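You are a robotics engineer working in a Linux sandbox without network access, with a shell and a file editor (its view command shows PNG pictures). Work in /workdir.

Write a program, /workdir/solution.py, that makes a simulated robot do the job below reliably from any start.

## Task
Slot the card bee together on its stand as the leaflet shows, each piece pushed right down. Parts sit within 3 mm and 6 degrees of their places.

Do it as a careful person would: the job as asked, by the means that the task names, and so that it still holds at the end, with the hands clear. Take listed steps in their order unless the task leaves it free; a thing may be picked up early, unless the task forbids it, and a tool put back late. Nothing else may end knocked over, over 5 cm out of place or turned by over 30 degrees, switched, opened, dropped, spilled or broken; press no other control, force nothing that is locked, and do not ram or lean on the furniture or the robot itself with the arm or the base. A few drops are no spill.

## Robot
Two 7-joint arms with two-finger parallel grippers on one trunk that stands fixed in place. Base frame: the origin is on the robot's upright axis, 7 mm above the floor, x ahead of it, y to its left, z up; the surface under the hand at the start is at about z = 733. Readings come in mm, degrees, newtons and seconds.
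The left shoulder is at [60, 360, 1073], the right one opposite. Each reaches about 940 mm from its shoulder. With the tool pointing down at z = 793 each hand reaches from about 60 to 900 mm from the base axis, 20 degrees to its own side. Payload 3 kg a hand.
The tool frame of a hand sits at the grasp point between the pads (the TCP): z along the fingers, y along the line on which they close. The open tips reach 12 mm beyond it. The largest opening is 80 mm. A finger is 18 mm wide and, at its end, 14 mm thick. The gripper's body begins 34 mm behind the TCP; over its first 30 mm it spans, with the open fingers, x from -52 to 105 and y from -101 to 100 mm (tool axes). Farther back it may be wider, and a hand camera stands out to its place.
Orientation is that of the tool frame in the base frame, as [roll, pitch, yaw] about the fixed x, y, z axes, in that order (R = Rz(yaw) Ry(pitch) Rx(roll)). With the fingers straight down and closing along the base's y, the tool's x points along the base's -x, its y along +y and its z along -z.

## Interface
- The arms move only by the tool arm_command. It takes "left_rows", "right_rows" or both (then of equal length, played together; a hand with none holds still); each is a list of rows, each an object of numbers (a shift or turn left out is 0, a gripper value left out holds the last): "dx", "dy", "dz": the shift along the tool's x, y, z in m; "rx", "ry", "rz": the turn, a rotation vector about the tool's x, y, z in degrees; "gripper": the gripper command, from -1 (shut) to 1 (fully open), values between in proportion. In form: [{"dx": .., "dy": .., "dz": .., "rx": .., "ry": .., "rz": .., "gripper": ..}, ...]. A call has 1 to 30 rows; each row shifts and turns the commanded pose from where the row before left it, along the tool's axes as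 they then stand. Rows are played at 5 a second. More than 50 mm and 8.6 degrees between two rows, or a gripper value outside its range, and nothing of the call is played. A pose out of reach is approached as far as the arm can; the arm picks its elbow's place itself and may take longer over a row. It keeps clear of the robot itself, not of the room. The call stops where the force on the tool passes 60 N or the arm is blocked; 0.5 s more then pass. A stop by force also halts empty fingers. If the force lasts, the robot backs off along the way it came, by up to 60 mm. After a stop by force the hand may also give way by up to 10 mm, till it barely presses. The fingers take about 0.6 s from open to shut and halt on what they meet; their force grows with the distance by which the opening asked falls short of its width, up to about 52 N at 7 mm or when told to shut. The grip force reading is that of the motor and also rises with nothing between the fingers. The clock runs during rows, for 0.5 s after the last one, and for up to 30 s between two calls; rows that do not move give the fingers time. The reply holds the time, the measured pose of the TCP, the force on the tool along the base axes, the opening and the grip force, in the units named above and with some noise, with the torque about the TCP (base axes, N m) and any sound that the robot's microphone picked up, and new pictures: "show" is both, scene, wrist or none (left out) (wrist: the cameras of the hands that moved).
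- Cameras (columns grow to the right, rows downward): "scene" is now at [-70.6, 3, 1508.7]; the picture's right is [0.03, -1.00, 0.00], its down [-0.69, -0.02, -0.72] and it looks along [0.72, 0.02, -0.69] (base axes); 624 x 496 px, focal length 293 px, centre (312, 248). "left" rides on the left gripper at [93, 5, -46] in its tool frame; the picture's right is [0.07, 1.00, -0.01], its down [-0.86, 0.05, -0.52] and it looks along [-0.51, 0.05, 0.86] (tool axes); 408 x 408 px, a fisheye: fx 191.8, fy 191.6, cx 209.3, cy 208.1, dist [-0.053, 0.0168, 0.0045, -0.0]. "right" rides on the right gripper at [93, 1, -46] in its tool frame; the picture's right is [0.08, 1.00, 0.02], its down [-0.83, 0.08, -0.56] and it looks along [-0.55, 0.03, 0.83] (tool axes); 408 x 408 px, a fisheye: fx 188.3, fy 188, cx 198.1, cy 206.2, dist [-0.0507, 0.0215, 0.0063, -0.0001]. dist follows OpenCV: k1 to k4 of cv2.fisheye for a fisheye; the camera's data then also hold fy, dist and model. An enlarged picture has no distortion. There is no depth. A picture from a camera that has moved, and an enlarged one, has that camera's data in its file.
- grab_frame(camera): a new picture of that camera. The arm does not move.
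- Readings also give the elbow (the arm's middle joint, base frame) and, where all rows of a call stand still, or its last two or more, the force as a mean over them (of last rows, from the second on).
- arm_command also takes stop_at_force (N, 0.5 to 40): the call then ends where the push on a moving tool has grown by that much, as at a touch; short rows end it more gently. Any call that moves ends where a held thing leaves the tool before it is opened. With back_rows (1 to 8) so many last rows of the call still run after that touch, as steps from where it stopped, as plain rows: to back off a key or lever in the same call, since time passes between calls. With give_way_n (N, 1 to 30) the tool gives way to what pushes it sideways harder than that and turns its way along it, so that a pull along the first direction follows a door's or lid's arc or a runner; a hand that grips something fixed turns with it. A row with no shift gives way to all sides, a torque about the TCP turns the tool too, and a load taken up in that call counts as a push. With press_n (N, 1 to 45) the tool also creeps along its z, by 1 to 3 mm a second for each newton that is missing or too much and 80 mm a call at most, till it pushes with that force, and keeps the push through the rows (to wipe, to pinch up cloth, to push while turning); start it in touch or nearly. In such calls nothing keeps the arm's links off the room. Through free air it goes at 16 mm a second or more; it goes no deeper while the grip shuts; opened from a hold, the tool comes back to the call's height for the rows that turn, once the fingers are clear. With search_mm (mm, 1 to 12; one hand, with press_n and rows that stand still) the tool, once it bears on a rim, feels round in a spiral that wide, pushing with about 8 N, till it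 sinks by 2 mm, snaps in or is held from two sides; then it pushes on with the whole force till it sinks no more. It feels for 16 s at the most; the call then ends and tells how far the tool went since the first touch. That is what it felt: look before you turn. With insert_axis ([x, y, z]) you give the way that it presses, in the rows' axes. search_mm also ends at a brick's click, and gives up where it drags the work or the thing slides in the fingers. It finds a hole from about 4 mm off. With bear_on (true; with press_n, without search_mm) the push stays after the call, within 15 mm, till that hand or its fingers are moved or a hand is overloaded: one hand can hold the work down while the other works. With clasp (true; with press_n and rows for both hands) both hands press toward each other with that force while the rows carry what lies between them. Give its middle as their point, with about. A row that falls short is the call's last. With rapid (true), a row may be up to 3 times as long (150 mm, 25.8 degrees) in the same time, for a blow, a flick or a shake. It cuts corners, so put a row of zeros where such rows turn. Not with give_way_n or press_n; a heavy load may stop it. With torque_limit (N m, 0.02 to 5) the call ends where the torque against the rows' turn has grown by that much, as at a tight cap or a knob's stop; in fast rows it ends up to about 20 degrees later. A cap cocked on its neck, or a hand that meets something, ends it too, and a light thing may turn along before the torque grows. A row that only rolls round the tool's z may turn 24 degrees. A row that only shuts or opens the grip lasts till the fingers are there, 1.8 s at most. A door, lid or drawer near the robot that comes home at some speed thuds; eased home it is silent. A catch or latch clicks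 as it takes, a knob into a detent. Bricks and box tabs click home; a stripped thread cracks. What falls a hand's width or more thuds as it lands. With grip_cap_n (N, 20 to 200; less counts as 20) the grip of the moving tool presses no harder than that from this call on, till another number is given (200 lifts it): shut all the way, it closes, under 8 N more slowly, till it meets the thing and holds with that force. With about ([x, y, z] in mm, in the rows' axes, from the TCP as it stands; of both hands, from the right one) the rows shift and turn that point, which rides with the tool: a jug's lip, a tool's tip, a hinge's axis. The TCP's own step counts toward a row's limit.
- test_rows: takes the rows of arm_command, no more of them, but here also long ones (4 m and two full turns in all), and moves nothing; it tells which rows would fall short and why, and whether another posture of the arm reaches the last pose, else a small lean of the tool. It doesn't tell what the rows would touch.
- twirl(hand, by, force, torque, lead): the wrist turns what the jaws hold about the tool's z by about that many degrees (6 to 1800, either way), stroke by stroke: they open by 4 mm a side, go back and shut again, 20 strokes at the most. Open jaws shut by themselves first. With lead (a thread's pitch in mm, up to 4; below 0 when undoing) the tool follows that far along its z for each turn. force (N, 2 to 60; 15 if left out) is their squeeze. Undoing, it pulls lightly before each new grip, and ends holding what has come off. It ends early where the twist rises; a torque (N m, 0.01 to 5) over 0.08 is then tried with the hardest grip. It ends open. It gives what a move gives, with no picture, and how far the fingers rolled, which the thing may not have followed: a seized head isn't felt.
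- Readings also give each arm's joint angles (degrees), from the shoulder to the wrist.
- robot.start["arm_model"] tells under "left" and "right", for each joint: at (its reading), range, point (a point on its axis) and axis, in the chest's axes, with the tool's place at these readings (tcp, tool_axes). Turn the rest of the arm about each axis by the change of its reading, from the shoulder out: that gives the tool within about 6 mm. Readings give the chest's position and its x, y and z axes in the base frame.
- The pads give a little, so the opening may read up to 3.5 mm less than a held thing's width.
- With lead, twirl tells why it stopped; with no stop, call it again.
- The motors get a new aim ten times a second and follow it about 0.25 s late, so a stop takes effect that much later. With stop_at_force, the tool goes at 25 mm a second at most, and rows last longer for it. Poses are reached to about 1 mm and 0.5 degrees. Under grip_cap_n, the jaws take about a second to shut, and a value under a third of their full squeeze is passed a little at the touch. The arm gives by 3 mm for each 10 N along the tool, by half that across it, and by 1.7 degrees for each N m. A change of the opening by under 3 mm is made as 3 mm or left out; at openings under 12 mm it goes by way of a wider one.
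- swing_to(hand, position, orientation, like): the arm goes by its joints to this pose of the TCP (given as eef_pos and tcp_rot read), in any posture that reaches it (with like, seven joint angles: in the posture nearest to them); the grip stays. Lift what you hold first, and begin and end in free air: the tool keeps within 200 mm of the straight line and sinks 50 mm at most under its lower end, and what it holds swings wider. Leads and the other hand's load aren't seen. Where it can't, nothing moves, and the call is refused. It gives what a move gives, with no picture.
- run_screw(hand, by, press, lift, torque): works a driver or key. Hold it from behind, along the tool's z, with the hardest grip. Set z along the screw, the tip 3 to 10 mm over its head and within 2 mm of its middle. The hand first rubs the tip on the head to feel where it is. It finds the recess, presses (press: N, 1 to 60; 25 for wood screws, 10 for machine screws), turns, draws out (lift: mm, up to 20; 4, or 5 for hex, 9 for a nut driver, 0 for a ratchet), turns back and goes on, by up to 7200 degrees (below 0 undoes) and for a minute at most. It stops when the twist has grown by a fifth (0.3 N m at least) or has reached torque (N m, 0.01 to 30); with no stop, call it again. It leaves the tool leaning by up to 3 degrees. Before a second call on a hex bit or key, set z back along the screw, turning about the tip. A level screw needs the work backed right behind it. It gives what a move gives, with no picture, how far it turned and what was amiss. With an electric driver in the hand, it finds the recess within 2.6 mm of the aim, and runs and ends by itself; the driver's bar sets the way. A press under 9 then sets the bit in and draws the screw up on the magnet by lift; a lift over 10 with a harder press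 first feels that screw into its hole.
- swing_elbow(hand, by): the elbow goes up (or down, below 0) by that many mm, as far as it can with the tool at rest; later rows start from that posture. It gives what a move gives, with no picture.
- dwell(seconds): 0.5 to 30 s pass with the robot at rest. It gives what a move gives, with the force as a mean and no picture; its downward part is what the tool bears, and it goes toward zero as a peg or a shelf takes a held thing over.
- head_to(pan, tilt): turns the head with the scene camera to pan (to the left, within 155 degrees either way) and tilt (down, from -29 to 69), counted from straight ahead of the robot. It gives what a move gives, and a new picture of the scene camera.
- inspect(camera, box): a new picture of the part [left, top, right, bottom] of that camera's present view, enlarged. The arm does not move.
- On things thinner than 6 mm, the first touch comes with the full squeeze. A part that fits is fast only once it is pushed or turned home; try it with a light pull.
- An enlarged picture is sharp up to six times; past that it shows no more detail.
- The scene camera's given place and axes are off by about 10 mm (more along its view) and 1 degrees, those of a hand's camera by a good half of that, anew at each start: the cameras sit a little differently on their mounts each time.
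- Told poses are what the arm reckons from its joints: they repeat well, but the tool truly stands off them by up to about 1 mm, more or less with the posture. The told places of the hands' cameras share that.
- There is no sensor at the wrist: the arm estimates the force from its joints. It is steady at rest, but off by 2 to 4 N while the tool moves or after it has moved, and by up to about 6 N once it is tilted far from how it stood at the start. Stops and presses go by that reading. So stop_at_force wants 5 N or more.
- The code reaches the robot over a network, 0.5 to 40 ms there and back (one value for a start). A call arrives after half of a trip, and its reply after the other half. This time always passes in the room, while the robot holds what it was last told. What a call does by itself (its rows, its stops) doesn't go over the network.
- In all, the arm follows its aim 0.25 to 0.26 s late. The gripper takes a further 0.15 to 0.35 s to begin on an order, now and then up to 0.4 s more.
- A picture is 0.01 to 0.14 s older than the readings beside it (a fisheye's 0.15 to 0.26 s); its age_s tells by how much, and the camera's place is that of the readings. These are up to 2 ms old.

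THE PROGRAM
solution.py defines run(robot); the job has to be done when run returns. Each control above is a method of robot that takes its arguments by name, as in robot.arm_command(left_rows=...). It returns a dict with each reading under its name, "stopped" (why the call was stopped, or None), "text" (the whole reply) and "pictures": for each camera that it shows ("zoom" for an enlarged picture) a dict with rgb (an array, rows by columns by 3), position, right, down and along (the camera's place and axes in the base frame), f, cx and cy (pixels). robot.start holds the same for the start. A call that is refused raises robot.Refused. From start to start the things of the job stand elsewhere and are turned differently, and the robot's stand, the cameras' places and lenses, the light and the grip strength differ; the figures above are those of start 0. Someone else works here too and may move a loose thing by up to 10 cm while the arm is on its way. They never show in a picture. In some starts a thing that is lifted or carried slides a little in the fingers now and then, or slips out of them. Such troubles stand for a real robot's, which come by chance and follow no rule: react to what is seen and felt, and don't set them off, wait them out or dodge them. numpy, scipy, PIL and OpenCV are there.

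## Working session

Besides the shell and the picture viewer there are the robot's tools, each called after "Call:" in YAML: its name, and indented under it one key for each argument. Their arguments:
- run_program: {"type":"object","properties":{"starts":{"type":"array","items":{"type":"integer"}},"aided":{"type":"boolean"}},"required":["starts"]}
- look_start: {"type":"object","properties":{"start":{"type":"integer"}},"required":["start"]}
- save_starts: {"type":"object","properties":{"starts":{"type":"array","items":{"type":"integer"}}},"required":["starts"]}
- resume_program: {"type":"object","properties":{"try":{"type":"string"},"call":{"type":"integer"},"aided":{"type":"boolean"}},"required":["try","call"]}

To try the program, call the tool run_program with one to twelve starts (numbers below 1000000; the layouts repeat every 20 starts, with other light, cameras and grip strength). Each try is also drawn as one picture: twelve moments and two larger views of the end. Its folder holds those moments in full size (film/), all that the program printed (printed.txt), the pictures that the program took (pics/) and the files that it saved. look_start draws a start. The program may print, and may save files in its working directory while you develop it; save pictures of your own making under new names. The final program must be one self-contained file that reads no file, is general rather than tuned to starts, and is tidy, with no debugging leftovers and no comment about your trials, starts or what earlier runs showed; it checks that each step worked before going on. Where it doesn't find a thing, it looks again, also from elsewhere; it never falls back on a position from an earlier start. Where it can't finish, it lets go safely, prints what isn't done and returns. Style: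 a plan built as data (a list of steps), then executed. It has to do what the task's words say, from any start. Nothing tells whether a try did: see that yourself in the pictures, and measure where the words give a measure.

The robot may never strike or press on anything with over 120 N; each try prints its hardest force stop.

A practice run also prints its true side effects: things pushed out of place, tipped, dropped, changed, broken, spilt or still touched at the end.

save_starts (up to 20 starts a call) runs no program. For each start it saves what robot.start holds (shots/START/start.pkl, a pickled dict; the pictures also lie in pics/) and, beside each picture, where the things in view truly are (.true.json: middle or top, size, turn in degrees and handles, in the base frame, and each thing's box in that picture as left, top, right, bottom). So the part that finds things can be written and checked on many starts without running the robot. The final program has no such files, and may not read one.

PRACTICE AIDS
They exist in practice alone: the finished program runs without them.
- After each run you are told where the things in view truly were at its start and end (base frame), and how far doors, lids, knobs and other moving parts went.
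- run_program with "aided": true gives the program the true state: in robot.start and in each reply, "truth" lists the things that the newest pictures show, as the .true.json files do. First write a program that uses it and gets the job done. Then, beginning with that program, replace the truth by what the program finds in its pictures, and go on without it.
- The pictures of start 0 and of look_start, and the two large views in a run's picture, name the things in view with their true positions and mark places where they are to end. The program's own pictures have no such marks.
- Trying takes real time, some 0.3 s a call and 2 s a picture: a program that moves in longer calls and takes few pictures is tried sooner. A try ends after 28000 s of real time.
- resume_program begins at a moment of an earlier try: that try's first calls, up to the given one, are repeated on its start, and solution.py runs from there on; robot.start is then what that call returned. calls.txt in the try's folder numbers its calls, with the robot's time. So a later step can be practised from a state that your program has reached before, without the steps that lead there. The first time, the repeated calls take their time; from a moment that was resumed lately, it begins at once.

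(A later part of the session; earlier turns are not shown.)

View /workdir/runs/076_start1006/film.png

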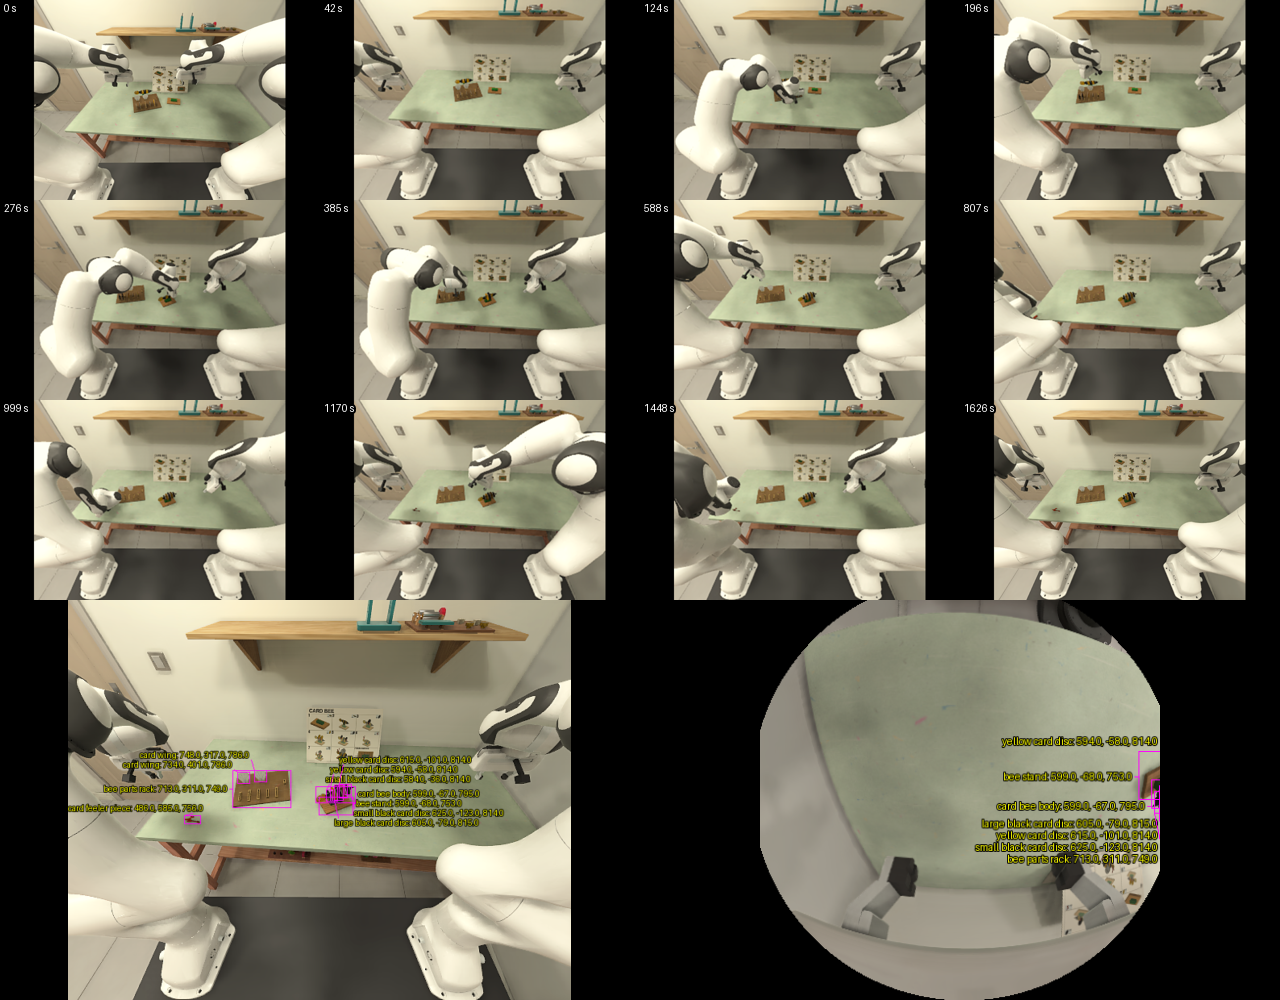

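```bash
cd /workdir && cat src/e_handling.py
```

```text
# ---------------------------------------------------------------------------- handling the pieces

# Where the finger tips go on each kind of piece: beside its middle line, and above the end of its slot.
Grip = namedtuple("Grip", "beside above")
GRIPS = {BODY: Grip((-12,), 10), LARGE_DISC: Grip((0,), 28.5), YELLOW_DISC: Grip((-15, 15), 18),
         SMALL_DISC: Grip((-14, 14), 13), FEELERS: Grip((-17, 17), 31), WING: Grip((0,), 50)}
PICK_OPENING, RELEASE_OPENING, WIDE_OPENING, PUSH_OPENINGS = 12.0, 7.5, 24.0, (26.0, 6.0)
LIFT = 22.0
SKEW = 20.0
SKIM, HOVER = -0.8, -1.8


def planar(vectors):
    """Vectors seen from above, as complex numbers."""
    return vectors[..., 0] + 1j * vectors[..., 1]


def spatial(number):
    return np.array([number.real, number.imag, 0.0])


# A way to guide a lying piece by its rim: the tool pose just clear of it, the one that bears on it, and the opening.
Cradle = namedtuple("Cradle", "clear bearing opening")


class Cradles:
    """The ways to set both open finger tips against the rim of a lying piece, without squeezing it."""

    def __init__(self, piece):
        self.piece = piece
        axes = np.exp(1j * np.radians(np.arange(0, 180, 6)))[:, None]
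        lanes, half = np.arange(-piece.shape.radius - 20, piece.shape.radius + 20), FINGER.high[0]
        rim = piece.outside(piece.shape.edges.points[piece.shape.edges.colours == RIM])
        rim = (planar(rim - piece.middle) / axes)[:, None]
        across = np.where(np.abs(rim.real - lanes[:, None]) < half, rim.imag, np.nan)
        sides = np.array([np.fmin.reduce(across, axis=-1), np.fmax.reduce(across, axis=-1)])
        ahead, behind = (np.arctan((np.roll(sides, -step, axis=-1) - sides) / step) for step in (4, -4))
        normals = np.exp(0.5j * (ahead + behind)) * np.reshape((1j, -1j), (2, 1, 1))
        usable = ((np.abs(ahead - behind) < 0.6).all(axis=0) & (np.abs(normals.sum(axis=0)) > 0.9)
                  & (np.abs(sides[1] - sides[0] - 46) < 32))
        self.normals = (normals * axes)[:, usable]
        self.contacts = ((lanes + half * np.clip(5 * normals.real, -1, 1) + 1j * sides) * axes)[:, usable]
        self.spots = ((lanes + 1j * sides.mean(axis=0)) * axes)[usable]
        self.headings = np.broadcast_to(np.angle(axes, deg=True), usable.shape)[usable]
        self.openings = (sides[1] - sides[0])[usable]

    def suiting(self, twist, exact):
        """Those that guide the piece along a twist, the best first."""
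        piece = self.piece
        travel = planar(moved(twist, piece.middle))
        force, moment = travel / abs(travel), twist[1, 0] / abs(travel) * (0.6 * piece.shape.radius) ** 2
        slant = abs(np.angle(force / planar(piece.pose[:3, 2]), deg=True))
        if piece.shape is FEELERS:
            return self.for_feelers(slant)
        if piece.shape is BODY:
            return itertools.chain(self.for_body(slant, moment, exact), self.forked(force, moment))
        return self.forked(force, moment)

    def tips_at(self, x, z, swing=0):
        return pressing(self.piece.outside((x, 0, z)), heading_of(self.piece.pose[:, 2]) + swing, 0)

    def for_feelers(self, slant):
        """Their rim is too fine for a V: the tips go astride the foot, or together between the stalks."""
        if slant < 75:
            yield Cradle(self.tips_at(0, 7), self.tips_at(0, 20), 22 * self.piece.size.value + 4.5)
        if slant > 135:
            yield Cradle(self.tips_at(0, 53, 90), self.tips_at(0, 44, 90), 6)

    def for_body(self, slant, moment, exact):
        """It goes top first with the tips behind its tab, and any way, though not exactly, by its neck."""
        if slant < 15 and abs(moment) < 16:
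            behind = BODY.low[2] - FINGER.high[0] / self.piece.size.value
            yield Cradle(self.tips_at(-14, behind - 5), self.tips_at(-14, behind), 16)
        if not exact:
            yield Cradle(self.tips_at(-62, 0, 90), self.tips_at(-62, 0, 90), 38 * self.piece.size.value + 4.5)

    def forked(self, force, moment):
        """The tips form a V that gives this force and moment with little friction."""
        moments = moment + np.reshape((-1, 1), (2, 1, 1)) * (0.4 * abs(moment) + 6)
        span = self.contacts[1] - self.contacts[0]
        second = span / np.abs(span) * (np.linspace(-1.2, 1.2, 25)[:, None]
                                        + 1j * (moments - (self.contacts[0].conj() * force).imag) / np.abs(span))
        slants = np.abs(np.angle([(force - second) / self.normals[0], second / self.normals[1]], deg=True))
        slants = slants.max(axis=0).min(axis=1).max(axis=0)
        order = np.argsort(slants + 10 * np.abs(np.abs(self.normals.sum(axis=0)) - 1.3) + 200 / self.openings)
        for index in order[slants[order] < 26][:60:6]:
            pose = pressing(self.piece.middle + spatial(self.spots[index]), self.headings[index], 0)
            yield Cradle(shift(*-7 * unit(spatial(self.normals[:, index].sum()))) @ pose, pose, self.openings[index])


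class Handler(Workshop):
    """Gets a piece into the fingers, however it stands or lies, and carries it."""

    def holding(self):
        return 0.8 < self.arm.opening < 4.4

    # -- a piece that stands

    def holds_on(self, piece, leans=(0, -25, 25, -50, 50)):
        """The ways to hold a piece for slotting it in, as tool poses in its frame."""
        grip = GRIPS[piece.shape]
        spots = [np.multiply((x, 0, grip.above), self.size.value) for x in grip.beside]
        return [shift(*spot) @ turn("y", lean) @ pointing_down(TIP * UP, flip)
                for spot in spots for lean in leans for flip in (0, 180)]

    def merit_of(self, piece, pose, opening):
        """How well the hand gets to this pose at the piece; minus infinity if it does not."""
        if hand_tilt(pose) > 55 or not self.arm.reaches(pose):
            return -np.inf
        approach = [pose @ shift(z=-back) for back in (0, 12, 30, 60)]
        room = self.hand_clearance(approach, opening, self.others(piece)).min()
        if room < 0:
            return -np.inf
        return (min(room, 3) - hand_tilt(pose) / 6 - abs(self.arm.wrist_turn(pose)) / 200
                - self.arm.distance_to(pose[:3, 3]) / 100)

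    def is_wedged(self, piece):
        """Whether the piece stands with its slot on a rail of the rack, and so would take the rack along."""
        return self.rack.distance(piece.outside([(0, y, piece.shape.low[2] + 7) for y in range(-2, 3)])).max() < 0.7

    def best_hold(self, piece, seats):
        """The hold that suits both where the piece stands and one of the seats, or None."""
        if piece.upper_normal[2] > 0.5:
            return None
        options = []
        for hold in self.holds_on(piece):
            merit = self.merit_of(piece, piece.pose @ hold, PICK_OPENING - 2)
            if merit > -np.inf and self.is_wedged(piece):
                merit += self.rack.inside(moved(piece.pose @ hold, (20, 0, -60)))[1] / 2  # room for the other hand
            if merit > -np.inf:
                merit += max(self.merit_of(piece, seat @ hold, RELEASE_OPENING) for seat in seats)
                options.append((merit, hold))
        merit, hold = max(options, key=lambda option: option[0], default=(-np.inf, None))
        return hold if merit > -np.inf else None

    def look_aslant(self, piece, pose):
        """A view of the piece's face from beside and above a tool pose at it."""
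        sides = [shift(z=100) @ pose @ shift(y=side) for side in (-90, 90)]
        aside = min(sides, key=lambda side: self.arm.distance_to(side[:3, 3]) - 5 * side[2, 3])
        if norm((self.arm.tool.pose - pose)[:2, 3]) < 30:
            self.arm.go(shift(z=100) @ pose, aside)
        else:
            self.travel(self.arm, aside)
        return self.look(self.arm, piece.middle, 110)

    def take(self, piece, hold, opening=PICK_OPENING):
        """Grips a standing piece by its faces, well centred so that nothing is jolted."""
        arm, name = self.arm, piece.shape.name
        arm.grip(opening)
        views = [self.look_aslant(piece, piece.pose @ hold)]
        before = piece.pose  # DEBUG
        base = next(base for base in (self.rack, self.stand, piece) if piece.rides_on(base))
        self.fit(self.riders(base), views, {base: 2.5 * ON_TABLE}, 8, 400)
        self.fit([piece], views, {piece: (1, 1, 0.5, 2, 1, 2)}, 5, 400)
        if self.belief(piece, views) < SEEN:
            DEBUG('take0', name, step_between(before, piece.pose), self.belief(piece, views), views=views)
            raise Trouble(f"the {name} is not where it was")
        arm.go(piece.pose @ hold @ shift(z=-70), piece.pose @ hold @ shift(z=-34), pace=25)
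        arm.settle(piece.pose @ hold @ shift(z=-32), (1, 0.6, 3))
        views.append(self.look(arm, piece.middle + 10 * UP, 55))
        middle = piece.pose  # DEBUG
        self.fit(self.riders(base), views, {base: (1.5, 1.5, 0.4, 0, 0, 0.75), views[0].stance: 2 * ARM_ERROR}, 5, 400)
        foot = piece.shape.low[2]
        leanings = [piece.pose @ shift(z=foot) @ turn("x", lean) @ shift(z=-foot) for lean in (0, -2, 2, -4, 4)]
        self.try_poses(piece, views, leanings, (0.8, 1.6, 0.8, 1.6, 0.8, 2.5))
        self.fit([piece], views, {piece: (0.5, 1, 0.5, 1, 0.5, 1.5), views[0].stance: ARM_ERROR}, 2, 1)
        DEBUG('take', name, step_between(before, middle), step_between(middle, piece.pose), views[0].stance.place, [round(self.belief(piece, [v]), 2) for v in views], round(hand_tilt(piece.pose @ hold)), views=views)
        if self.belief(piece, views[1:]) < SEEN:
            raise Trouble(f"the {name} is not where it was")
        if not arm.move(piece.pose @ hold @ shift(z=-26), piece.pose @ hold, pace=5, stop_at_force=8):
            raise Trouble(f"the fingers met something at the {name}")
        arm.settle(piece.pose @ hold, (1.0, 0.25, 1.0))
        self.close_on(piece)

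    def close_on(self, piece):
        arm, opening = self.arm, self.arm.opening
        piece.put(piece.pose, arm.tool)
        arm.grip(0, grip_cap_n=60)
        if arm.opening > CARD + 1.4:  # a piece that is gripped askew needs room to swing
            arm.move(shift(z=12) @ arm.tool.pose, pace=3)
        if not self.holding():
            DEBUG('grip', arm.opening)
            arm.grip(opening)
            self.lose(piece)
            raise Trouble(f"the {piece.shape.name} is not alone between the fingers")
        normal = piece.local[:3, 1]
        piece.local = turn_onto(normal, (0, np.sign(normal[1]), 0)) @ piece.local
        piece.local[1, 3] = 0

    # -- a piece in the fingers

    def presses_beside(self):
        """Where the other hand can come from and hold the rack down beside this one; the best leverage first."""
        tops = RACK.faces.points[(RACK.faces.normals[:, 2] > 0) & (RACK.faces.points[:, :2] * (1, -1) > 30).all(axis=1)]
        tops = tops[np.unique(tops // (20, 6, 4), axis=0, return_index=True)[1]]
        things = self.things + hand_parts(shift(z=25) @ self.arm.tool.pose, CARD) + self.arm.parts[:3]
        for spot in self.rack.outside(tops[np.argsort(-tops[:, 1] - tops[:, 0] / 20)]):
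            for swing in (0, 30, 60):
                press = pressing(spot, heading_of(-self.rack.pose[:, 1]) + swing, -18)
                aside = shift(*100 * self.rack.pose[:3, 0]) @ press @ shift(z=-220)
                way = [aside, *poses_along(aside, press @ shift(z=-30), 50, 90), press @ shift(z=-12)]
                if (self.helper.reaches(press) and self.hand_clearance(way, 0, things).min() > 5
                        and self.helper.could_follow(way)):
                    yield aside, press

    def rock_loose(self, piece):
        """Works the held piece upwards by rocking it under a light pull, so that it comes off without a jerk."""
        arm, start, resting = self.arm, self.arm.tool.place, self.arm.force
        pivot = piece.local @ shift(z=piece.shape.low[2] + 6)
        rocking = [pivot @ turn("x", angle) @ np.linalg.inv(pivot) for angle in (4, -4, 4, -4, 0)]
        line = arm.tool.pose[:3, :3] @ unit(pivot[:3, 3])
        for wanted in np.linspace(12, 21, 24):
            height, pull = arm.tool.place[2] - start[2], arm.force - resting
            DEBUG('pull', arm.tool.place - start, pull)
            if height > LIFT or (height > 7 and pull @ line < 5):
                break
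            arm.move(*shift(*(pull - wanted * line) / 5) @ arm.tool.pose @ rocking, pace=5, twist=4.5)
        arm.move(shift(z=10) @ arm.tool.pose, pace=1.5, stop_at_force=12)

    def pull_off(self, piece, aside, press):
        """Draws a wedged piece off the rack while the other hand holds that down."""
        helper = self.helper
        self.travel(helper, aside)
        helper.grip(0)
        if self.touch_down(helper, press) is None:
            raise Trouble("the rack is not under the fingers")
        helper.move(shift(z=-18) @ helper.tool.pose, pace=1.5)  # the arm gives: this presses with about 30 N
        DEBUG('holding down', self.rack.inside(helper.tool.place), hand_heading(press), helper.force)
        self.rock_loose(piece)
        helper.move(shift(z=26) @ helper.tool.pose, pace=2)
        helper.move(press @ shift(z=-30), aside, pace=20)

    def square_to_holder(self, piece, foot):
        """Turns the held piece upright and in line with the rails, so that it does not bind between them."""
        normal = piece.pose[:3, 1]
        square = max((sign * axis for axis in self.rack.pose[:3, :2].T for sign in (-1, 1)), key=normal.dot)
        DEBUG('askew', self.rack.inside(foot), step_between(np.eye(4), turn_onto(normal, square))[3:], self.rack.distance(piece.skin).min())
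        if angle_between(normal, square) < 9:
            self.arm.move(about(foot, turn_onto(normal, square)) @ self.arm.tool.pose, pace=3, twist=2)

    def rack_stayed(self, foot, lift):
        """Whether the rack fits the hand's picture better where it stood than lifted by one spot."""
        view, merits = self.look(self.arm, foot + lift, 60), []
        for spot in (foot, foot + lift):
            pivot = Frame(local=shift(*spot))
            rack = Part(RACK, self.size, pivot, shift(*-foot) @ self.rack.pose)
            things = [rack if thing is self.rack else thing for thing in self.things]
            fit([(rack, view)], {pivot: (1.5, 1.5, 1.5, 3, 3, 2)}, things, 8)
            merits.append(agreement(rack, [view], things))
        DEBUG('drawn', np.round(merits, 2).tolist(), views=[view])
        return merits[0] >= merits[1]

    def lift(self, piece):
        """Lifts the piece that has just been gripped clear of what it stood in."""
        arm, start, foot = self.arm, self.arm.tool.pose, piece.outside((0, 0, piece.shape.low[2] + 6))
        on_rack = self.rack.distance(piece.skin).min() < 3
        hold_down = self.is_wedged(piece) and next(self.presses_beside(), None)
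        if hold_down:
            self.pull_off(piece, *hold_down)
        elif on_rack:
            self.square_to_holder(piece, foot)
        arm.rise(max(0, start[2, 3] + LIFT - arm.tool.place[2]), pace=5)
< truncated lines 265-347 >
...))
                    self.stroke([way[0], *way[1::4], way[-1]], opening, SKIM, widen=16)
                    piece.put(motion @ piece.pose, self.table)
                    return self.sight_lying(piece)
        return None

    def legs_towards(self, piece, goal):
        """Motions of a lying piece that bring it nearer to a pose, by way of bare table; the best first."""
        def toll(spots):
            return (1 + np.interp(self.off_work(spots), (0, 40, piece.shape.radius + 50), (60, 4, 0))
                    + np.interp(self.inland(spots), (0, 45, 90), (60, 4, 0))
                    + np.interp(self.arm.distance_to(spots), (320, 385, REACH - 100, REACH), (30, 0, 0, 10)))

        star = [length * towards(heading) for length in (45, 100, 170, 260) for heading in range(0, 360, 12)]
        spots = np.vstack([piece.middle, moved(goal, piece.shape.middle * self.size.value), piece.middle + star])
        costs = fares(spots, toll)
        left = dijkstra(costs, indices=1)
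        swing = wrapped(heading_of(goal[:, 2]) - heading_of(piece.pose[:, 2]))
        legs = [(left[index] + 2 * abs(wrapped(swing - part)), index, part) for index in range(1, len(spots))
                for part in {np.clip(swing, -100, 100), swing / 2, 0, -35, 35}
                if norm(spots[index] - spots[0]) < 300 and (index == 1 or self.inland(spots[index]) > 45)]
        legs.sort(key=lambda leg: leg[0] + 0.7 * costs[0, leg[1]] + self.variety.uniform(0, 25))
        for rest, index, part in legs:
            if rest < left[0] + 2 * abs(swing) + 100:
                yield shift(*(spots[index] - spots[0])[:2]) @ about(piece.middle, turn("z", part))

    def is_flat(self, piece):
        return piece.skin[:, 2].max() < self.table.place[2] + 2 * CARD

    def push_to(self, piece, place):
        """Pushes a lying piece to about a place; False if it was not moved."""
        for leg in range(12):
            way = (place - piece.middle)[:2]
            if norm(way) < 70 or not self.push(piece, self.legs_towards(piece, shift(*way) @ piece.pose)):
                break
        return leg > 0

    def clear_way_for(self, piece):
        """Pushes aside the other fallen pieces that lie between this one and the left corner."""
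        def remoteness(piece):
            return norm(piece.middle - self.bay)

        siding = self.slab.outside((320, -120, 0))
        for other in sorted(filter(self.is_flat, self.others(piece)), key=remoteness):
            if remoteness(other) < remoteness(piece) + 50 and norm(other.middle - siding) > 120:
                self.push_to(other, siding)

    def brink_grip(self, piece):
        """The level tool pose for taking a piece at the front or the left edge, and that edge."""
        margin = max(piece.shape.high[0], -piece.shape.low[0]) + 35
        options = []
        for inward, along, heading in (((1, 0, 0), (0, -1, 0), -SKEW), ((0, -1, 0), (1, 0, 0), SKEW - 90)):
            spot = np.multiply(along, margin) + CARD / 2 * UP
            pose = self.slab.pose @ pointing_down(spot, heading - 90) @ turn("x", 90) @ shift(z=-TIP - 7.5)
            edge = (np.multiply(along, margin - 25), np.multiply(along, margin + 110)), inward
            if self.gets_level_to(pose):
                leeway = sum(self.gets_level_to(pose @ shift(x=aside)) for aside in (-35, 35))
                options.append((1000 * leeway - abs(self.arm.distance_to(pose[:3, 3]) - 400), pose, edge))
        if not options:
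            raise Trouble("the table's edge is out of reach")
        _, pose, edge = max(options, key=lambda option: option[0])
        return np.linalg.inv(self.slab.pose) @ pose, edge

    def gets_level_to(self, pose):
        return self.arm.could_follow([one @ shift(z=-45) for one in self.raising(pose, 70)[::-1]] + [pose])

    @staticmethod
    def raising(pose, length):
        """Tool poses that raise a lying piece like a lid, about a line `length` ahead of the level hand."""
        ahead, hinge = pose[:3, 2], moved(pose, (0, 0, length))
        axis = unit(np.cross(UP, ahead))
        return [shift(*(60 * ahead + 10 * UP) * angle / 90) @ about(hinge, poses_from([0, 0, 0, *angle * axis])) @ pose
                for angle in range(0, 91, 18)]

    def sight_edge(self, ends, inward):
        view = self.look_from(self.arm, self.slab.outside(np.mean(ends, axis=0)), 180 if inward[1] else 90, 280, 150)
        before = self.slab.pose  # DEBUG
        self.find_table_edge(view, ends, inward, np.arange(-40, 40, 1.0), np.arange(-2, 2.1, 0.5))
        self.fit([self.slab], [view], {self.slab: 2 * ON_TABLE}, 5)
        DEBUG('edge', inward, step_between(before, self.slab.pose), views=[view], extra=[self.slab])

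    def push_to_brink(self, piece):
        """Pushes a lying piece till its top juts over the table's edge; returns the hold there, or None."""
        level, edge = self.brink_grip(piece)
        self.sight_edge(*edge)
        holds = [hold for hold in self.holds_on(piece, [0]) if (piece.pose @ hold)[2, 1] * level[2, 1] > 0]

        def short_of_brink(hold, distance):
            return self.slab.pose @ level @ shift(z=distance) @ np.linalg.inv(hold)

        hold = max(holds, key=lambda hold: self.inland(moved(short_of_brink(hold, 0), piece.shape.middle)))
        for _ in range(18):
            pose = piece.pose @ hold
            miss = step_between(self.slab.pose @ level, pose)
            gap = -self.inland(moved(pose, [(-9, 0, TIP), (9, 0, TIP)])).max()
            DEBUG('miss', miss[::2], round(gap, 1))
            lined_up = abs(miss[4]) < 11 + miss[2] / 15 and abs(miss[0]) < 25 and miss[2] < 110
            if lined_up and (gap < 2 or self.gets_level_to(pose)):
                if 2 < gap < 7:
                    return hold
                aim = pose @ shift(z=gap - 4.5 + 10 * (gap < -25))
                motions = [aim @ turn("y", -share * miss[4]) @ np.linalg.inv(pose) for share in (1, 0.5, 0)]
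                view = self.push(piece, motions, exact=gap < 2)
                if view:
                    self.fit([self.slab], [view], {self.slab: ON_TABLE}, 3)
                    continue
            if not self.push(piece, self.legs_towards(piece, short_of_brink(hold, 75))):
                break
        return None

    def take_at_brink(self, piece):
        """Takes a lying piece by its faces at the table's edge. The right arm only passes it on to the left."""
        arm = self.arm
        if arm.side < 0:
            return self.push_to(piece, self.bay)
        self.clear_way_for(piece)
        hold = self.push_to_brink(piece)
        if hold is None:
            return False
        pose = shift(z=1) @ piece.pose @ hold
        arc = self.raising(pose, hold[2, 3] - piece.shape.low[2] * self.size.value)
        arm.grip(WIDE_OPENING)
        self.travel(arm, arc[-1] @ shift(z=-45))
        arm.go(*(one @ shift(z=-45) for one in arc[::-1]), twist=6)
        arm.settle(pose @ shift(z=-40), (1, 1, 2))
        arm.move(pose, pace=5, stop_at_force=10)
        self.close_on(piece)
        arm.go(*(shift(z=4) @ one for one in arc), pace=12, twist=6)
        arm.raise_elbow()
        return True

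    # -- a piece that leans or is lodged

    def slides_of(self, piece):
        """Straight slides towards the bare table, the better ones first: the way, its shifts, and the gain at each."""
        base = self.rack if self.off_rack(piece.middle) < self.off_bee(piece.middle) else self.stand
        slides, skin = [], piece.skin[::3]
        for heading in heading_of(base.pose[:, 0]) + np.arange(0, 360, 15):
            shifts = np.array([shift(*length * towards(heading)) for length in range(0, 150, 6)])
            room, middles = self.clearance(skin, shifts, self.others(piece)), swept(shifts, [piece.middle])[:, 0]
            gains = (np.minimum(self.off_work(swept(shifts, skin)), 50).mean(axis=1) - np.arange(len(shifts))
                     + np.minimum(self.off_bee(middles), 130) / 3
                     - np.maximum(self.arm.distance_to(middles) - (REACH - 110), 0))
            free = (room > min(-2.5, room[0] - 1)) & (self.inland(middles) > 45)
            slides.append((towards(heading), shifts, (gains - gains[0]) * np.cumprod(free)))
        slides.sort(key=lambda slide: -slide[2].max() * self.variety.uniform(0.8, 1))
        return [slide for slide in slides[:10] if slide[2].max() > max(3, slides[0][2].max() / 3)]

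    def slide_from(self, piece, spots, shifts, gains, opening, depth, overlap=0):
        """Makes a slide with the finger tips on the first of the spots at which the hand has room for it."""
        def has_room(poses, things):
            return (self.hand_clearance(poses, opening, things + [self.slab]) > 1.2) & [*map(self.arm.reaches, poses)]

        for lean in (12 * (depth > 0), -20, 20, -42, 42):
            poses = np.array([pressing(spot, heading_of(shifts[1, :, 3]) + swing, lean)
                              for swing in (0, 180, 30, -150, -30, 150, 90, -90) for spot in spots])
            for pose in poses[has_room(poses, self.others(piece) + [piece] * (depth < 0))][:6]:
                met = self.hand_clearance(shifts[:6] @ shift(z=overlap) @ pose, opening, [piece]) < 0.3
                way = shifts @ shifts[np.argmax(met)] @ pose
                gained = gains * np.cumprod(has_room([pose @ shift(z=-25), *way], self.others(piece)))[1:] * met.any()
                if gained.max() > max(3, gains.max() / 3):
                    DEBUG('slide', piece.shape.name, depth, overlap, lean, round(gained.max()), shifts[np.argmax(gained), :2, 3])
                    self.stroke([pose, way[np.argmax(gained)]], opening, depth, 4)
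                    piece.put(shifts[np.argmax(gained)] @ piece.pose, self.table)
                    return True
        return False

    def shove_clear(self, piece):
        """Pushes a piece by its rim off what it lies on or against, with the tips as far down as there is room."""
        middle_plane, slides = piece.outside(piece.shape.skin * (1, 0, 1)), self.slides_of(piece)
        for sink, opening in itertools.product((16, 10, 6, 3, 0), PUSH_OPENINGS):
            for way, shifts, gains in slides:
                lane = middle_plane[np.abs((middle_plane - piece.middle) @ np.cross(UP, way)) < 10]
                rear = lane[lane @ way < (lane @ way).min() + 3].mean(axis=0)
                spots = [rear - back * way + aside * np.cross(UP, way) - sink * UP
                         for back, aside in ((14, 0), (22, 0), (7, 0), (14, -7), (14, 7))]
                if self.slide_from(piece, spots, shifts, gains, opening, HOVER, sink / 3):
                    return True
        return False

    def drag_clear(self, piece):
        """Draws a piece a short way by a light press on its face, where its rim is out of reach."""
        faces = piece.shape.faces
        inner = (faces.normals @ piece.pose[2, :3] > 0.6) & (piece.shape.solids[0].flat_distance(faces.points) < -4)
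        spots = piece.outside(faces.points[inner])
        spread = spots[np.argsort(norm(spots - piece.middle) + 4 * spots[:, 2])][::len(spots) // 8 + 1]
        freest = spots[np.argsort(-self.off_work(spots))][:len(spots) // 5 + 1]
        spots = np.vstack([spread, self.variety.permutation(freest)[:6]])
        return inner.any() and any(self.slide_from(piece, spots, shifts[:6], gains[:6], min(PUSH_OPENINGS), 3)
                                   for _, shifts, gains in self.slides_of(piece)[:4])

    def pinches_on(self, piece):
        """Ways to pinch whatever part of a piece is uppermost, as tool poses."""
        normal, skin = piece.upper_normal, piece.skin
        level = unit(np.cross(normal, UP))
        plane = np.eye(4)
        plane[:3] = np.c_[level, normal, np.cross(level, normal), piece.middle]
        slant = 90 - angle_between(normal, UP)
        for lean, across in itertools.product((0, -25, 25), (0, -10, 10, -20, 20, -40, 40)):
            lane = plane @ turn("y", lean) @ shift(x=across)
            points = moved(np.linalg.inv(lane), skin)
            top = points[np.abs(points[:, 0]) < 3, 2].max(initial=-999)
            if (piece.distance(moved(lane, [(x, 0, top - 7) for x in (-3, 0, 3)])) < 0).sum() >= 2:
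                for mismatch, flip in itertools.product({min(slant, limit) for limit in (0, 12, 25)}, (0, 180)):
                    yield lane @ shift(z=top - 6) @ turn("x", -mismatch) @ pointing_down((TIP - 7) * UP, flip)

    def fish_out(self, piece):
        """Pinches a piece that cannot be used as it stands, and lays it on the bare table."""
        options = [(self.merit_of(piece, pose, 18) - norm((pose[:3, 3] - piece.middle)[:2]) / 30
                    - 20 * abs(pose[:3, 2] @ piece.upper_normal), pose) for pose in self.pinches_on(piece)]
        merit, pose = max(options, key=lambda option: option[0], default=(-np.inf, None))
        if merit == -np.inf:
            return False
        self.take(piece, np.linalg.inv(piece.pose) @ pose, 18)
        self.lift(piece)
        self.lay_down(piece)
        return True

    def lay_down(self, piece):
        """Lays the held piece on the arm's free place, tipping it away from the edges."""
        arm = self.arm
        pose = pointing_down(self.bay, 225) @ turn("x", -25)
        lowest = moved(pose @ piece.local, piece.shape.skin * self.size.value)[:, 2].min()
        pose = shift(z=max(self.table.place[2] - lowest + 2, 25)) @ pose
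        self.carry(piece, shift(z=20) @ pose)
        arm.move(pose, pace=4, stop_at_force=8)
        arm.grip(70)
        self.lose(piece)
        arm.rise(60, pace=15)

    def retrieve(self, piece):
        """Brings a piece that cannot be taken as it is a stage further, in the best way for which there is room."""
        flat, place = self.is_flat(piece), piece.middle
        try:
            for action in (self.take_at_brink if flat else self.fish_out, self.shove_clear, self.drag_clear):
                for self.arm, self.helper in (self.arms, self.arms[::-1]):
                    self.park_both()
                    if action(piece) or norm(piece.middle - place) > 25:
                        return
        finally:
            self.arm, self.helper = self.arms
        raise Trouble(f"there is no room for the fingers at the {piece.shape.name}")

    def fetch(self, piece, seats):
        """Gets the piece into the fingers so that it can be put into one of the seats."""
        if self.held:
            self.lay_down(self.held)
            self.take_stock()
        for _ in range(8):
            if piece not in self.things:
                raise Trouble(f"the {piece.shape.name} was not found")
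            hold = self.best_hold(piece, seats)
            if hold is None:
                self.retrieve(piece)
            else:
                self.take(piece, hold)
            if self.held:
                self.lift(piece)
                return
            self.take_stock()
        raise Trouble(f"the {piece.shape.name} does not come free")
```

```bash
cd /workdir && cat src/f_job.py
```

```text
# ---------------------------------------------------------------------------- building the bee

# A place in the bee: the kind of piece, the kind it is slotted onto, and where and how turned it sits there.
Joint = namedtuple("Joint", "shape host x z heading")
MIDDLE = Joint(LARGE_DISC, BODY, 0, 0, 90)
NEAT, PASSABLE = 0.6, 0.9
BEE_HEADING = -65.0
WEDGED_ROOM = 100.0  # at a wedged piece the hand leans this far back, to let the other one hold the rack
BEE_OUTLINE = np.array([(-103, 0, 0), (99, 0, 0), *itertools.product((-72, 72), (-22, 22), [0]),
                        *itertools.product(range(-72, 73, 24), (-45, 45), [0])])


class Builder(Handler):
    """The steps of the job."""

    def __init__(self, robot):
        super().__init__(robot)
        self.site, self.stand_set = None, False
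        self.vantage = Frame()
        self.mounted, self.done = {}, set()

    def do(self, step):
        step.action(self, *filter(None, [step.joint]))
        self.done.add(step)

    def has_done(self, step):
        return step in self.done and (step.joint is None or step.joint in self.mounted)

    # -- setting out the work

    @property
    def rack_drawn(self):
        return self.rack.local[:3, 3] - self.rack_home

    def best_layout(self):
        """How far to slide the rack, and a site for the stand, so that all is in reach and has room."""
        outline = BEE_OUTLINE * self.size.value
        sites = self.table.pose @ table_poses(range(320, 760, 10), range(-400, 200, 10), [BEE_HEADING])
        outlines = swept(sites, outline)
        usable = ((self.arm.distance_to(outlines[:, 2:]).max(axis=1) < REACH)
                  & (self.off_rack(outlines + self.rack_drawn).min(axis=1) > 15))
        sites = self.stand.pose[None] if self.stand_set else sites[usable]
        outlines = swept(sites, outline)
        leaning = [WEDGED_ROOM * (piece in self.things and self.is_wedged(piece)) for piece in self.pieces]
        holders = self.rack.outside([(x, y + 10 + more, 0) for (_, x, y, *_), more in zip(STOCK, leaning)])
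        options = []
        for slide in itertools.product(range(0, -200, -20), range(0, 440, 20), [0]):
            if self.arm.distance_to(holders + slide).max() < REACH:
                gaps, *on_return = (self.off_rack(outlines - stage).min(axis=1)
                                    for stage in np.linspace(slide, -self.rack_drawn, 6))
                costs = (np.maximum(0, 260 - self.inland(sites[:, :3, 3])) + np.maximum(0, 130 - gaps)
                         + 999 * (gaps < 85) + 999 * (sites[:, 1, 3] > self.rack.place[1] + slide[1] - 250)
                         + (80 + 0.15 * norm(slide)) * any(slide) + 4 * np.clip(20 - np.min(on_return, axis=0), 0, 40)
                         + 3 * max(0, self.arm.distance_to(holders + slide).max() - REACH + 15))
                options.append((costs.min(), slide, np.argmin(costs)))
        cost, slide, index = min(options, default=(999, 0, 0))
        if cost >= 999:
            raise Trouble("there is no room to build")
        return np.array(slide), sites[index]

    def slide_rack(self, slide, pace):
        """Slides the rack by the free strip along its front."""
        stock = self.riders(self.rack)[1:]

        def merit(way):
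            return all(map(self.arm.reaches, way)), min(*self.hand_clearance(way[:1], 76, stock),
                                                        *self.hand_clearance(way[1:], 76, self.others(self.rack)))

        presses = [pressing(self.rack.outside((x, -114, 8)), heading_of(-self.rack.pose[:, 1]), lean)
                   for x in (52, 7, -38) for lean in (-10, -15, -20)]
        self.stroke(max(([press, shift(*slide) @ press] for press in presses), key=merit), 76, 5.5, pace)
        self.rack.local = shift(*slide) @ self.rack.local
        self.park(self.arm)
        self.refind(self.rack)

    def make_room(self):
        """Slides the rack if its pieces are out of reach or leave no good site for the stand."""
        self.park(self.helper)
        for _ in range(3):
            slide, self.site = self.best_layout()
            if not slide.any():
                return
            self.slide_rack(slide, pace=0.8)
        raise Trouble("the rack does not slide")

    def return_rack(self):
        """Slides the rack back to where it stood, as far as it keeps clear of the bee."""
        def cost(slide):
            gaps = self.off_rack(self.stand.outside(BEE_OUTLINE) - np.linspace(0, slide, 20)[:, None]).min(axis=1)
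            return norm(self.rack_drawn + slide) + np.interp(gaps[1:].min(), (4, 12, 25), (999, 20, 0)) * slide.any()

        for _ in range(3):
            slide = min(np.array(list(itertools.product(range(-80, 240, 8), range(-480, 80, 8), [0]))), key=cost)
            if norm(slide) < 15 or norm(self.rack_drawn) < 35:
                break
            self.park(self.helper)
            self.slide_rack(slide, pace=5)
        if norm(self.rack_drawn) > 50:
            print("Not done: the rack is not all the way back")

    def set_stand(self):
        """Carries the stand by its block to the site."""
        arm, site = self.helper, self.site
        if self.stand.pose[:3, 0] @ site[:3, 0] < 0:
            self.stand.local = self.stand.local @ turn("z", 180)
        holds = [pointing_down((0, 0, 32 * self.size.value - 1), side) for side in (0, 180)]
        hold = min(holds, key=lambda hold: max(abs(arm.wrist_turn(pose @ hold)) for pose in (self.stand.pose, site)))
        self.park(self.arm)
        arm.grip(55)
        self.travel(arm, shift(z=70) @ self.stand.pose @ hold)
        view = self.look(arm, self.stand.middle, 75)
        self.fit([self.stand], [view], {self.stand: 2 * ON_TABLE, view.stance: ARM_ERROR}, 6)
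        if self.belief(self.stand, [view]) < SEEN:
            raise Trouble("the stand is not where it was")
        if not arm.move(self.stand.pose @ hold, pace=5, stop_at_force=10):
            raise Trouble("the fingers met something above the stand")
        arm.grip(0, grip_cap_n=25)
        if not 20 < arm.opening < 34:
            raise Trouble("the stand's block is not between the fingers")
        halfway = poses_along(self.stand.pose, site, norm(site[:3, 3] - self.stand.place) / 2 + 1, 360)[0]
        lack = max(0, 100 - self.off_rack(np.linspace(self.stand.place, site[:3, 3], 9)[2:]).min())
        detour = shift(*2 * lack * self.rack.pose[:3, 0]) @ halfway
        carried = (arm.move(shift(z=4) @ arm.tool.pose, pace=2)
                   and arm.move(*(shift(z=4) @ pose @ hold for pose in (detour, site)), pace=20, twist=5))
        arm.move(shift(z=(site @ hold)[2, 3] - arm.tool.place[2]) @ arm.tool.pose, pace=2, stop_at_force=10)
        stood = arm.tool.pose @ np.linalg.inv(hold)
        self.stand.local = shift(*stood[:2, 3]) @ turn("z", heading_of(stood[:, 0]))
        self.let_go_of_stand()
        if not carried:
            raise Trouble("the stand did not get to its site")
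        self.stand_set = True
        self.post_helper()

    def let_go_of_stand(self):
        """Opens the fingers and wipes them down the block, till it is seen not to cling to a pad."""
        arm, pose = self.helper, self.helper.tool.pose
        for depth in (3.5, 8, 8):
            arm.grip(36)
            arm.move(shift(z=-depth) @ pose, pace=0.8, stop_at_force=6)
            arm.grip(80)
            view = self.look(arm, self.stand.middle, 75)
            belief = self.try_poses(self.stand, [view], [self.stand.pose], 2 * ON_TABLE)
            DEBUG('let go', belief, self.stand.inside(arm.tool.place), views=[view])
            if belief > SEEN:
                return

    def post_helper(self):
        """Puts the right hand where its camera sees the faces of all the bee's pieces."""
        aim = self.stand.place + 75 * UP
        post = max((self.lookout(self.helper, aim, heading_of(self.stand.pose[:, 0]) + angle, 420, 0.55, -25)
                    for angle in (-45, -37, -30, 30, -60)), key=self.helper.reaches)
        if np.abs(step_between(self.helper.tool.pose, post)).max() > 40:
            self.helper.grip(80)
            self.travel(self.helper, post)
            self.vantage = Frame()
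            view = self.watch(self.stand.place + 45 * UP)
            self.fit(self.riders(self.stand), [view], {self.vantage: 3 * ARM_ERROR, self.stand: ON_TABLE}, 10, 600)
            DEBUG('post', self.vantage.place, self.belief(self.stand, [view]), views=[view])
            if self.belief(self.stand, [view]) < SEEN:
                raise Trouble("the stand is not where it was")

    def watch(self, target):
        view = self.look(self.helper, target, 95)
        view.stance = self.vantage
        return view

    # -- slotting a piece in

    def host_of(self, joint):
        return next(part for part in (self.stand, *self.mounted.values()) if part.shape is joint.host)

    def seats_of(self, joint):
        """Where the joint's piece belongs; all but the body are the same either way round."""
        seat = self.host_of(joint).pose @ shift(*np.multiply((joint.x, 0, joint.z), self.size.value))
        return [seat @ turn("z", joint.heading + flip) for flip in ((0,) if joint.shape is BODY else (0, 180))]

    def seat_of(self, joint, piece):
        return max(self.seats_of(joint), key=lambda seat: seat[:3, 0] @ piece.pose[:3, 0])

    def misfit(self, joint, piece):
        return step_between(self.seat_of(joint, piece), piece.pose)

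    def lead_of(self, joint):
        """How far above its seat the piece begins to enter."""
        skin = joint.host.skin
        mouth = skin[norm(skin[:, :2] - (joint.x, 0)) < 7, 2].max()
        return (mouth - joint.z - joint.shape.low[2]) * self.size.value

    def is_in_slot(self, joint, piece):
        miss = self.misfit(joint, piece)
        return (piece in self.things and norm(miss[:2]) < 10 and norm(miss[3:]) < 25
                and abs(miss[2]) < self.lead_of(joint) - 5)

    def error_of(self, joint):
        """What share of the tolerance the mounted piece uses up; a wing also answers for its disc."""
        miss = self.misfit(joint, self.mounted[joint])
        return max(norm(miss[:2]) / 3, miss[2] / 2.2, norm(miss[3:]) / 6, joint.shape is WING and self.error_of(MIDDLE))

    def sight_joint(self, joint, piece):
        """Measures the held piece against its slot, with the cameras of both hands."""
        host = self.host_of(joint)
        mouth = self.seat_of(joint, piece)[:3, 3] + (self.lead_of(joint) + piece.shape.low[2] * self.size.value) * UP
        views = [self.watch(mouth), self.look(self.arm, mouth, 75)]
        bee = [part for part in self.things if host.rides_on(part)]
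        held_as = piece.local
        b = [self.stand.pose, piece.local, host.local, self.vantage.place]  # DEBUG
        self.fit(self.riders(self.stand), views, {self.stand: 2 * ON_TABLE, self.vantage: ARM_ERROR}, 7, 400)
        if self.try_poses(piece, views[:1], [piece.pose], 4 * IN_PLANE) < SURE:
            self.find(piece, views[:1], scatter(piece.pose, 20 * IN_PLANE, 5000), 3 * IN_PLANE)
        self.fit(bee + [piece], views, {**{part: PLAY for part in bee}, self.stand: (1, 1, 0.3, 0, 0, 0.5),
                                        piece: (1, 0.2, 1, 0.4, 1, 0.4), self.vantage: ARM_ERROR}, 2.5, 100)
        DEBUG('sight', step_between(b[0], self.stand.pose), step_between(b[1], piece.local), step_between(b[2], host.local), self.vantage.place - b[3], [round(self.belief(p, [v]), 2) for p in (host, piece) for v in views], views=views)
        for part in (host, piece):
            if self.belief(part, views) < 0.6:
                piece.local = held_as
                raise Trouble(f"the {part.shape.name} is not where it should be")

    def above_seat(self, joint, piece, height):
        return self.seat_of(joint, piece) @ shift(z=height) @ np.linalg.inv(piece.local)

    def bring(self, joint, piece):
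        """Carries the held piece to above its slot, clear of what is built so far."""
        def merit(tool):
            return (self.arm.reaches(tool), self.merit_of(piece, tool, CARD) > -np.inf,
                    min(norm(wrist_of(tool) - wrist_of(self.helper.tool.pose)), 240), -tool[0, 0])

        top = max(thing.skin[:, 2].max() for thing in self.riders(self.stand))
        seats = self.seats_of(joint)
        tool = max((seat @ np.linalg.inv(piece.local) for seat in seats), key=merit)
        self.carry(piece, shift(z=top + 22 - seats[0][2, 3] - piece.shape.low[2] * self.size.value) @ tool)
        self.sight_joint(joint, piece)
        self.arm.go(self.above_seat(joint, piece, self.misfit(joint, piece)[2]), pace=8, twist=4)

    def slot_in(self, joint, piece):
        """Lowers the held piece into its slot; where it catches, it is drawn out and measured anew."""
        arm, lead = self.arm, self.lead_of(joint)
        for _ in range(5):
            arm.move(self.above_seat(joint, piece, lead + 4), pace=5, stop_at_force=8)
            self.check_grip(piece)
            self.sight_joint(joint, piece)
            arm.settle(self.above_seat(joint, piece, lead + 2))
            if arm.move(self.above_seat(joint, piece, lead - 10), pace=2, stop_at_force=7) and self.sink(joint, piece):
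                return
        raise Trouble(f"the {piece.shape.name} does not go into its slot")

    def sink(self, joint, piece):
        """Slides the held piece down its slot till it is nearly home; False if it catches on the way."""
        self.arm.move(self.above_seat(joint, piece, 2.5), pace=4, twist=2, stop_at_force=9)
        self.check_grip(piece)
        DEBUG('sink', self.misfit(joint, piece))
        return self.misfit(joint, piece)[2] < 6

    def check_grip(self, piece):
        if not self.holding():
            raise Trouble(f"the {piece.shape.name} slipped out of the fingers")

    def push_home(self, joint, piece):
        """Pushes the held piece right down in its slot and lets go of it."""
        arm = self.arm
        if joint.shape is WING:  # the disc has play, and the wing draws it square
            self.mounted[MIDDLE].put(self.seat_of(MIDDLE, self.mounted[MIDDLE]), self.host_of(MIDDLE))
        arm.settle(self.above_seat(joint, piece, 1.5), (0.4, 0.3, 1.0))
        arm.move(self.above_seat(joint, piece, -1.2), pace=1.5, stop_at_force=8)
        DEBUG('home', self.misfit(joint, piece), arm.force, arm.opening)
        self.check_grip(piece)
        piece.put(piece.pose, self.host_of(joint))
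        self.mounted[joint] = piece
        arm.grip(RELEASE_OPENING)
        arm.go(arm.tool.pose @ shift(z=-26), pace=4)

    def sight_bee(self, views, pieces):
        bee = self.riders(self.stand)
        stances = {view.stance: ARM_ERROR for view in views[:-1]}
        self.fit(bee, views, {self.stand: 1.5 * ON_TABLE, **stances}, 5, 200)
        for piece in pieces:
            self.fit(self.riders(piece), views, {piece: (1, 1, 2, 2, 2, 4)}, 6, 400)
        self.fit(bee, views, {**{part: PLAY for part in bee}, self.stand: (1, 1, 0.3, 0, 0, 0.5), **stances}, 2, 1)

    def true_up(self, joint):
        """Looks whether the piece sits right down and square, and sets it right if not."""
        piece = self.mounted[joint]
        for tries_left in (3, 2, 1, 0):
            pose = min((piece.pose @ hold for hold in self.holds_on(piece, [0])),
                       key=lambda pose: (not self.arm.reaches(pose), pose[0, 0]))
            own = self.look_aslant(piece, pose)
            views = [self.watch(piece.middle), own]
            self.sight_bee(views, [piece.parent] * (joint.shape is WING) + [piece])
            DEBUG('seated', self.misfit(joint, piece), joint.shape is WING and self.misfit(MIDDLE, piece.parent), [round(self.belief(p, views), 2) for p in self.riders(self.stand)], views=views)
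            if self.belief(piece, views) < 0.55:
                self.lose(piece)
                raise Trouble(f"the {piece.shape.name} is not in its place")
            hold = self.best_hold(piece, [self.seat_of(joint, piece)]) if tries_left else None
            if self.error_of(joint) < (PASSABLE if hold is None else NEAT):
                return
            if hold is None:
                raise Trouble(f"the {piece.shape.name} does not sit true")
            self.take(piece, hold)
            del self.mounted[joint]
            if not self.sink(joint, piece):
                self.slot_in(joint, piece)
            self.push_home(joint, piece)

    def piece_for(self, joint):
        """The piece to use: the one in hand, one that has fallen on or by the bee, else the handiest."""
        spare = [piece for piece in self.pieces if piece.shape is joint.shape and piece not in self.mounted.values()]
        return max(spare, key=lambda piece: (
            piece is self.held, piece in self.things, self.is_in_slot(joint, piece), self.off_bee(piece.middle) < 0,
            self.best_hold(piece, self.seats_of(joint)) is not None))

    def mount(self, joint):
        piece = self.mounted.get(joint) or self.piece_for(joint)
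        self.post_helper()
        if piece is not self.held and self.is_in_slot(joint, piece):
            piece.put(piece.pose, self.host_of(joint))
            self.mounted[joint] = piece
        else:
            if piece is not self.held:
                if piece.parent is self.rack and self.arm.distance_to(piece.middle) > REACH + 12:
                    self.make_room()
                self.fetch(piece, self.seats_of(joint))
                self.post_helper()
            if not self.mounted and norm(self.stand.place - self.site[:3, 3]) > 30:
                self.set_stand()
            self.bring(joint, piece)
            self.slot_in(joint, piece)
            self.push_home(joint, piece)
        self.true_up(joint)

    def inspect_bee(self):
        """Looks the whole bee over from three sides and sets right what has shifted."""
        self.post_helper()
        for limit in (NEAT, PASSABLE, PASSABLE):
            aim = self.host_of(MIDDLE).middle + 15 * UP
            views = [self.look_from(self.arm, aim, heading, 260, 125) for heading in (95, 165)]
            views.insert(0, self.watch(aim))
            self.sight_bee(views, [piece for piece in self.mounted.values() if piece.shape is not BODY])
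            for joint, piece in self.mounted.items():  # DEBUG
                DEBUG('  bee', piece.shape.name, self.misfit(joint, piece), round(self.belief(piece, views), 2))
            DEBUG('inspected', views=views)
            if min(self.belief(piece, views) for piece in self.mounted.values()) < 0.55:
                raise Trouble("a piece of the bee is not in its place")
            crooked = [joint for joint, piece in self.mounted.items()
                       if self.error_of(joint) > limit and not (joint is MIDDLE and self.riders(piece)[1:])]
            if not crooked:
                return
            for joint in crooked:
                self.true_up(joint)
        raise Trouble("the bee does not sit true")

    # -- after a mishap

    def lose(self, piece):
        for rider in self.riders(piece):
            super().lose(rider)
        self.mounted = {joint: piece for joint, piece in self.mounted.items() if piece in self.things}

    def back_off(self):
        """Frees both hands from the work; a piece that is still held stays in the fingers."""
        self.arm.play([{}])
        if self.held and self.is_wedged(self.held):
            self.arm.grip(PICK_OPENING)
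        if self.helper.opening > 1:
            self.helper.grip(80)
        for piece in self.pieces:
            if piece.parent is self.helper.tool or (piece is self.held and not self.holding()):
                self.lose(piece)
        for arm in (self.helper, self.arm):
            if arm.tool.place[2] < self.table.place[2] + 200:
                way = -arm.tool.pose[:3, 2] + (UP if self.held else 0)
                arm.move(shift(*45 * unit(way)) @ arm.tool.pose, pace=6)
            if hand_tilt(arm.tool.pose) > 70:
                arm.move(*self.raising(arm.tool.pose, 120), pace=20, twist=6)
            if arm is self.helper and norm(arm.tool.place - self.arm.tool.place) < 200:
                arm.move(arm.tool.pose @ shift(z=-150), pace=20)

    def recover(self):
        self.back_off()
        self.take_stock()

    def clear_hands(self):
        self.back_off()
        if self.held:
            self.lay_down(self.held)
        self.park_both()


Step = namedtuple("Step", "title action joint", defaults=[None])
PLAN = [
    Step("find the things", Builder.survey),
    Step("bring the rack within reach", Builder.make_room),
    Step("set out the stand", Builder.set_stand),
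    Step("body into the stand", Builder.mount, Joint(BODY, STAND, 12, 75, 0)),
    Step("large disc onto the middle", Builder.mount, MIDDLE),
    Step("front yellow disc", Builder.mount, Joint(YELLOW_DISC, BODY, -24, 0, 90)),
    Step("rear yellow disc", Builder.mount, Joint(YELLOW_DISC, BODY, 24, 0, 90)),
    Step("front small disc", Builder.mount, Joint(SMALL_DISC, BODY, -48, 0, 90)),
    Step("rear small disc", Builder.mount, Joint(SMALL_DISC, BODY, 48, 0, 90)),
    Step("feelers onto the head", Builder.mount, Joint(FEELERS, BODY, -88, 12, 90)),
    Step("check what the wings will cover", Builder.inspect_bee),
    Step("far wing", Builder.mount, Joint(WING, LARGE_DISC, 17, 22, 90)),
    Step("near wing", Builder.mount, Joint(WING, LARGE_DISC, -17, 22, 90)),
    Step("slide the rack back", Builder.return_rack),
    Step("check the whole bee", Builder.inspect_bee),
    Step("hands clear", Builder.clear_hands),
]
TRIES = 12


def execute(plan, builder):
    """Works through the plan and returns the steps that are left undone.

    After a mishap everything is found again, and a piece that has come out of its place is mounted anew."""
    failures, troubled = Counter(), False
    while True:
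        undone = [step for step in plan if not builder.has_done(step)]
        if not undone or failures[undone[0]] >= TRIES:
            return undone
        step = undone[0]
        try:
            STEP(builder, step.title, builder.done, troubled)
            if troubled and builder.done:
                builder.recover()
            else:
                builder.do(step)
            troubled = False
        except Exception as trouble:  # a refused call, or a fit with no result, is a mishap like any other
            print(f"{step.title}: {trouble}")
            DEBUG('TROUBLE', trouble if isinstance(trouble, Trouble) else traceback.format_exc())
            failures[step] += 1
            troubled = True


def run(robot):
    builder = Builder(robot)
    undone = execute(PLAN, builder)
    if undone:
        print("Not done:", "; ".join(step.title for step in undone[:-1] or undone))
        try:
            builder.clear_hands()
        except (Trouble, robot.Refused) as trouble:
            print("The hands could not be cleared:", trouble)
```

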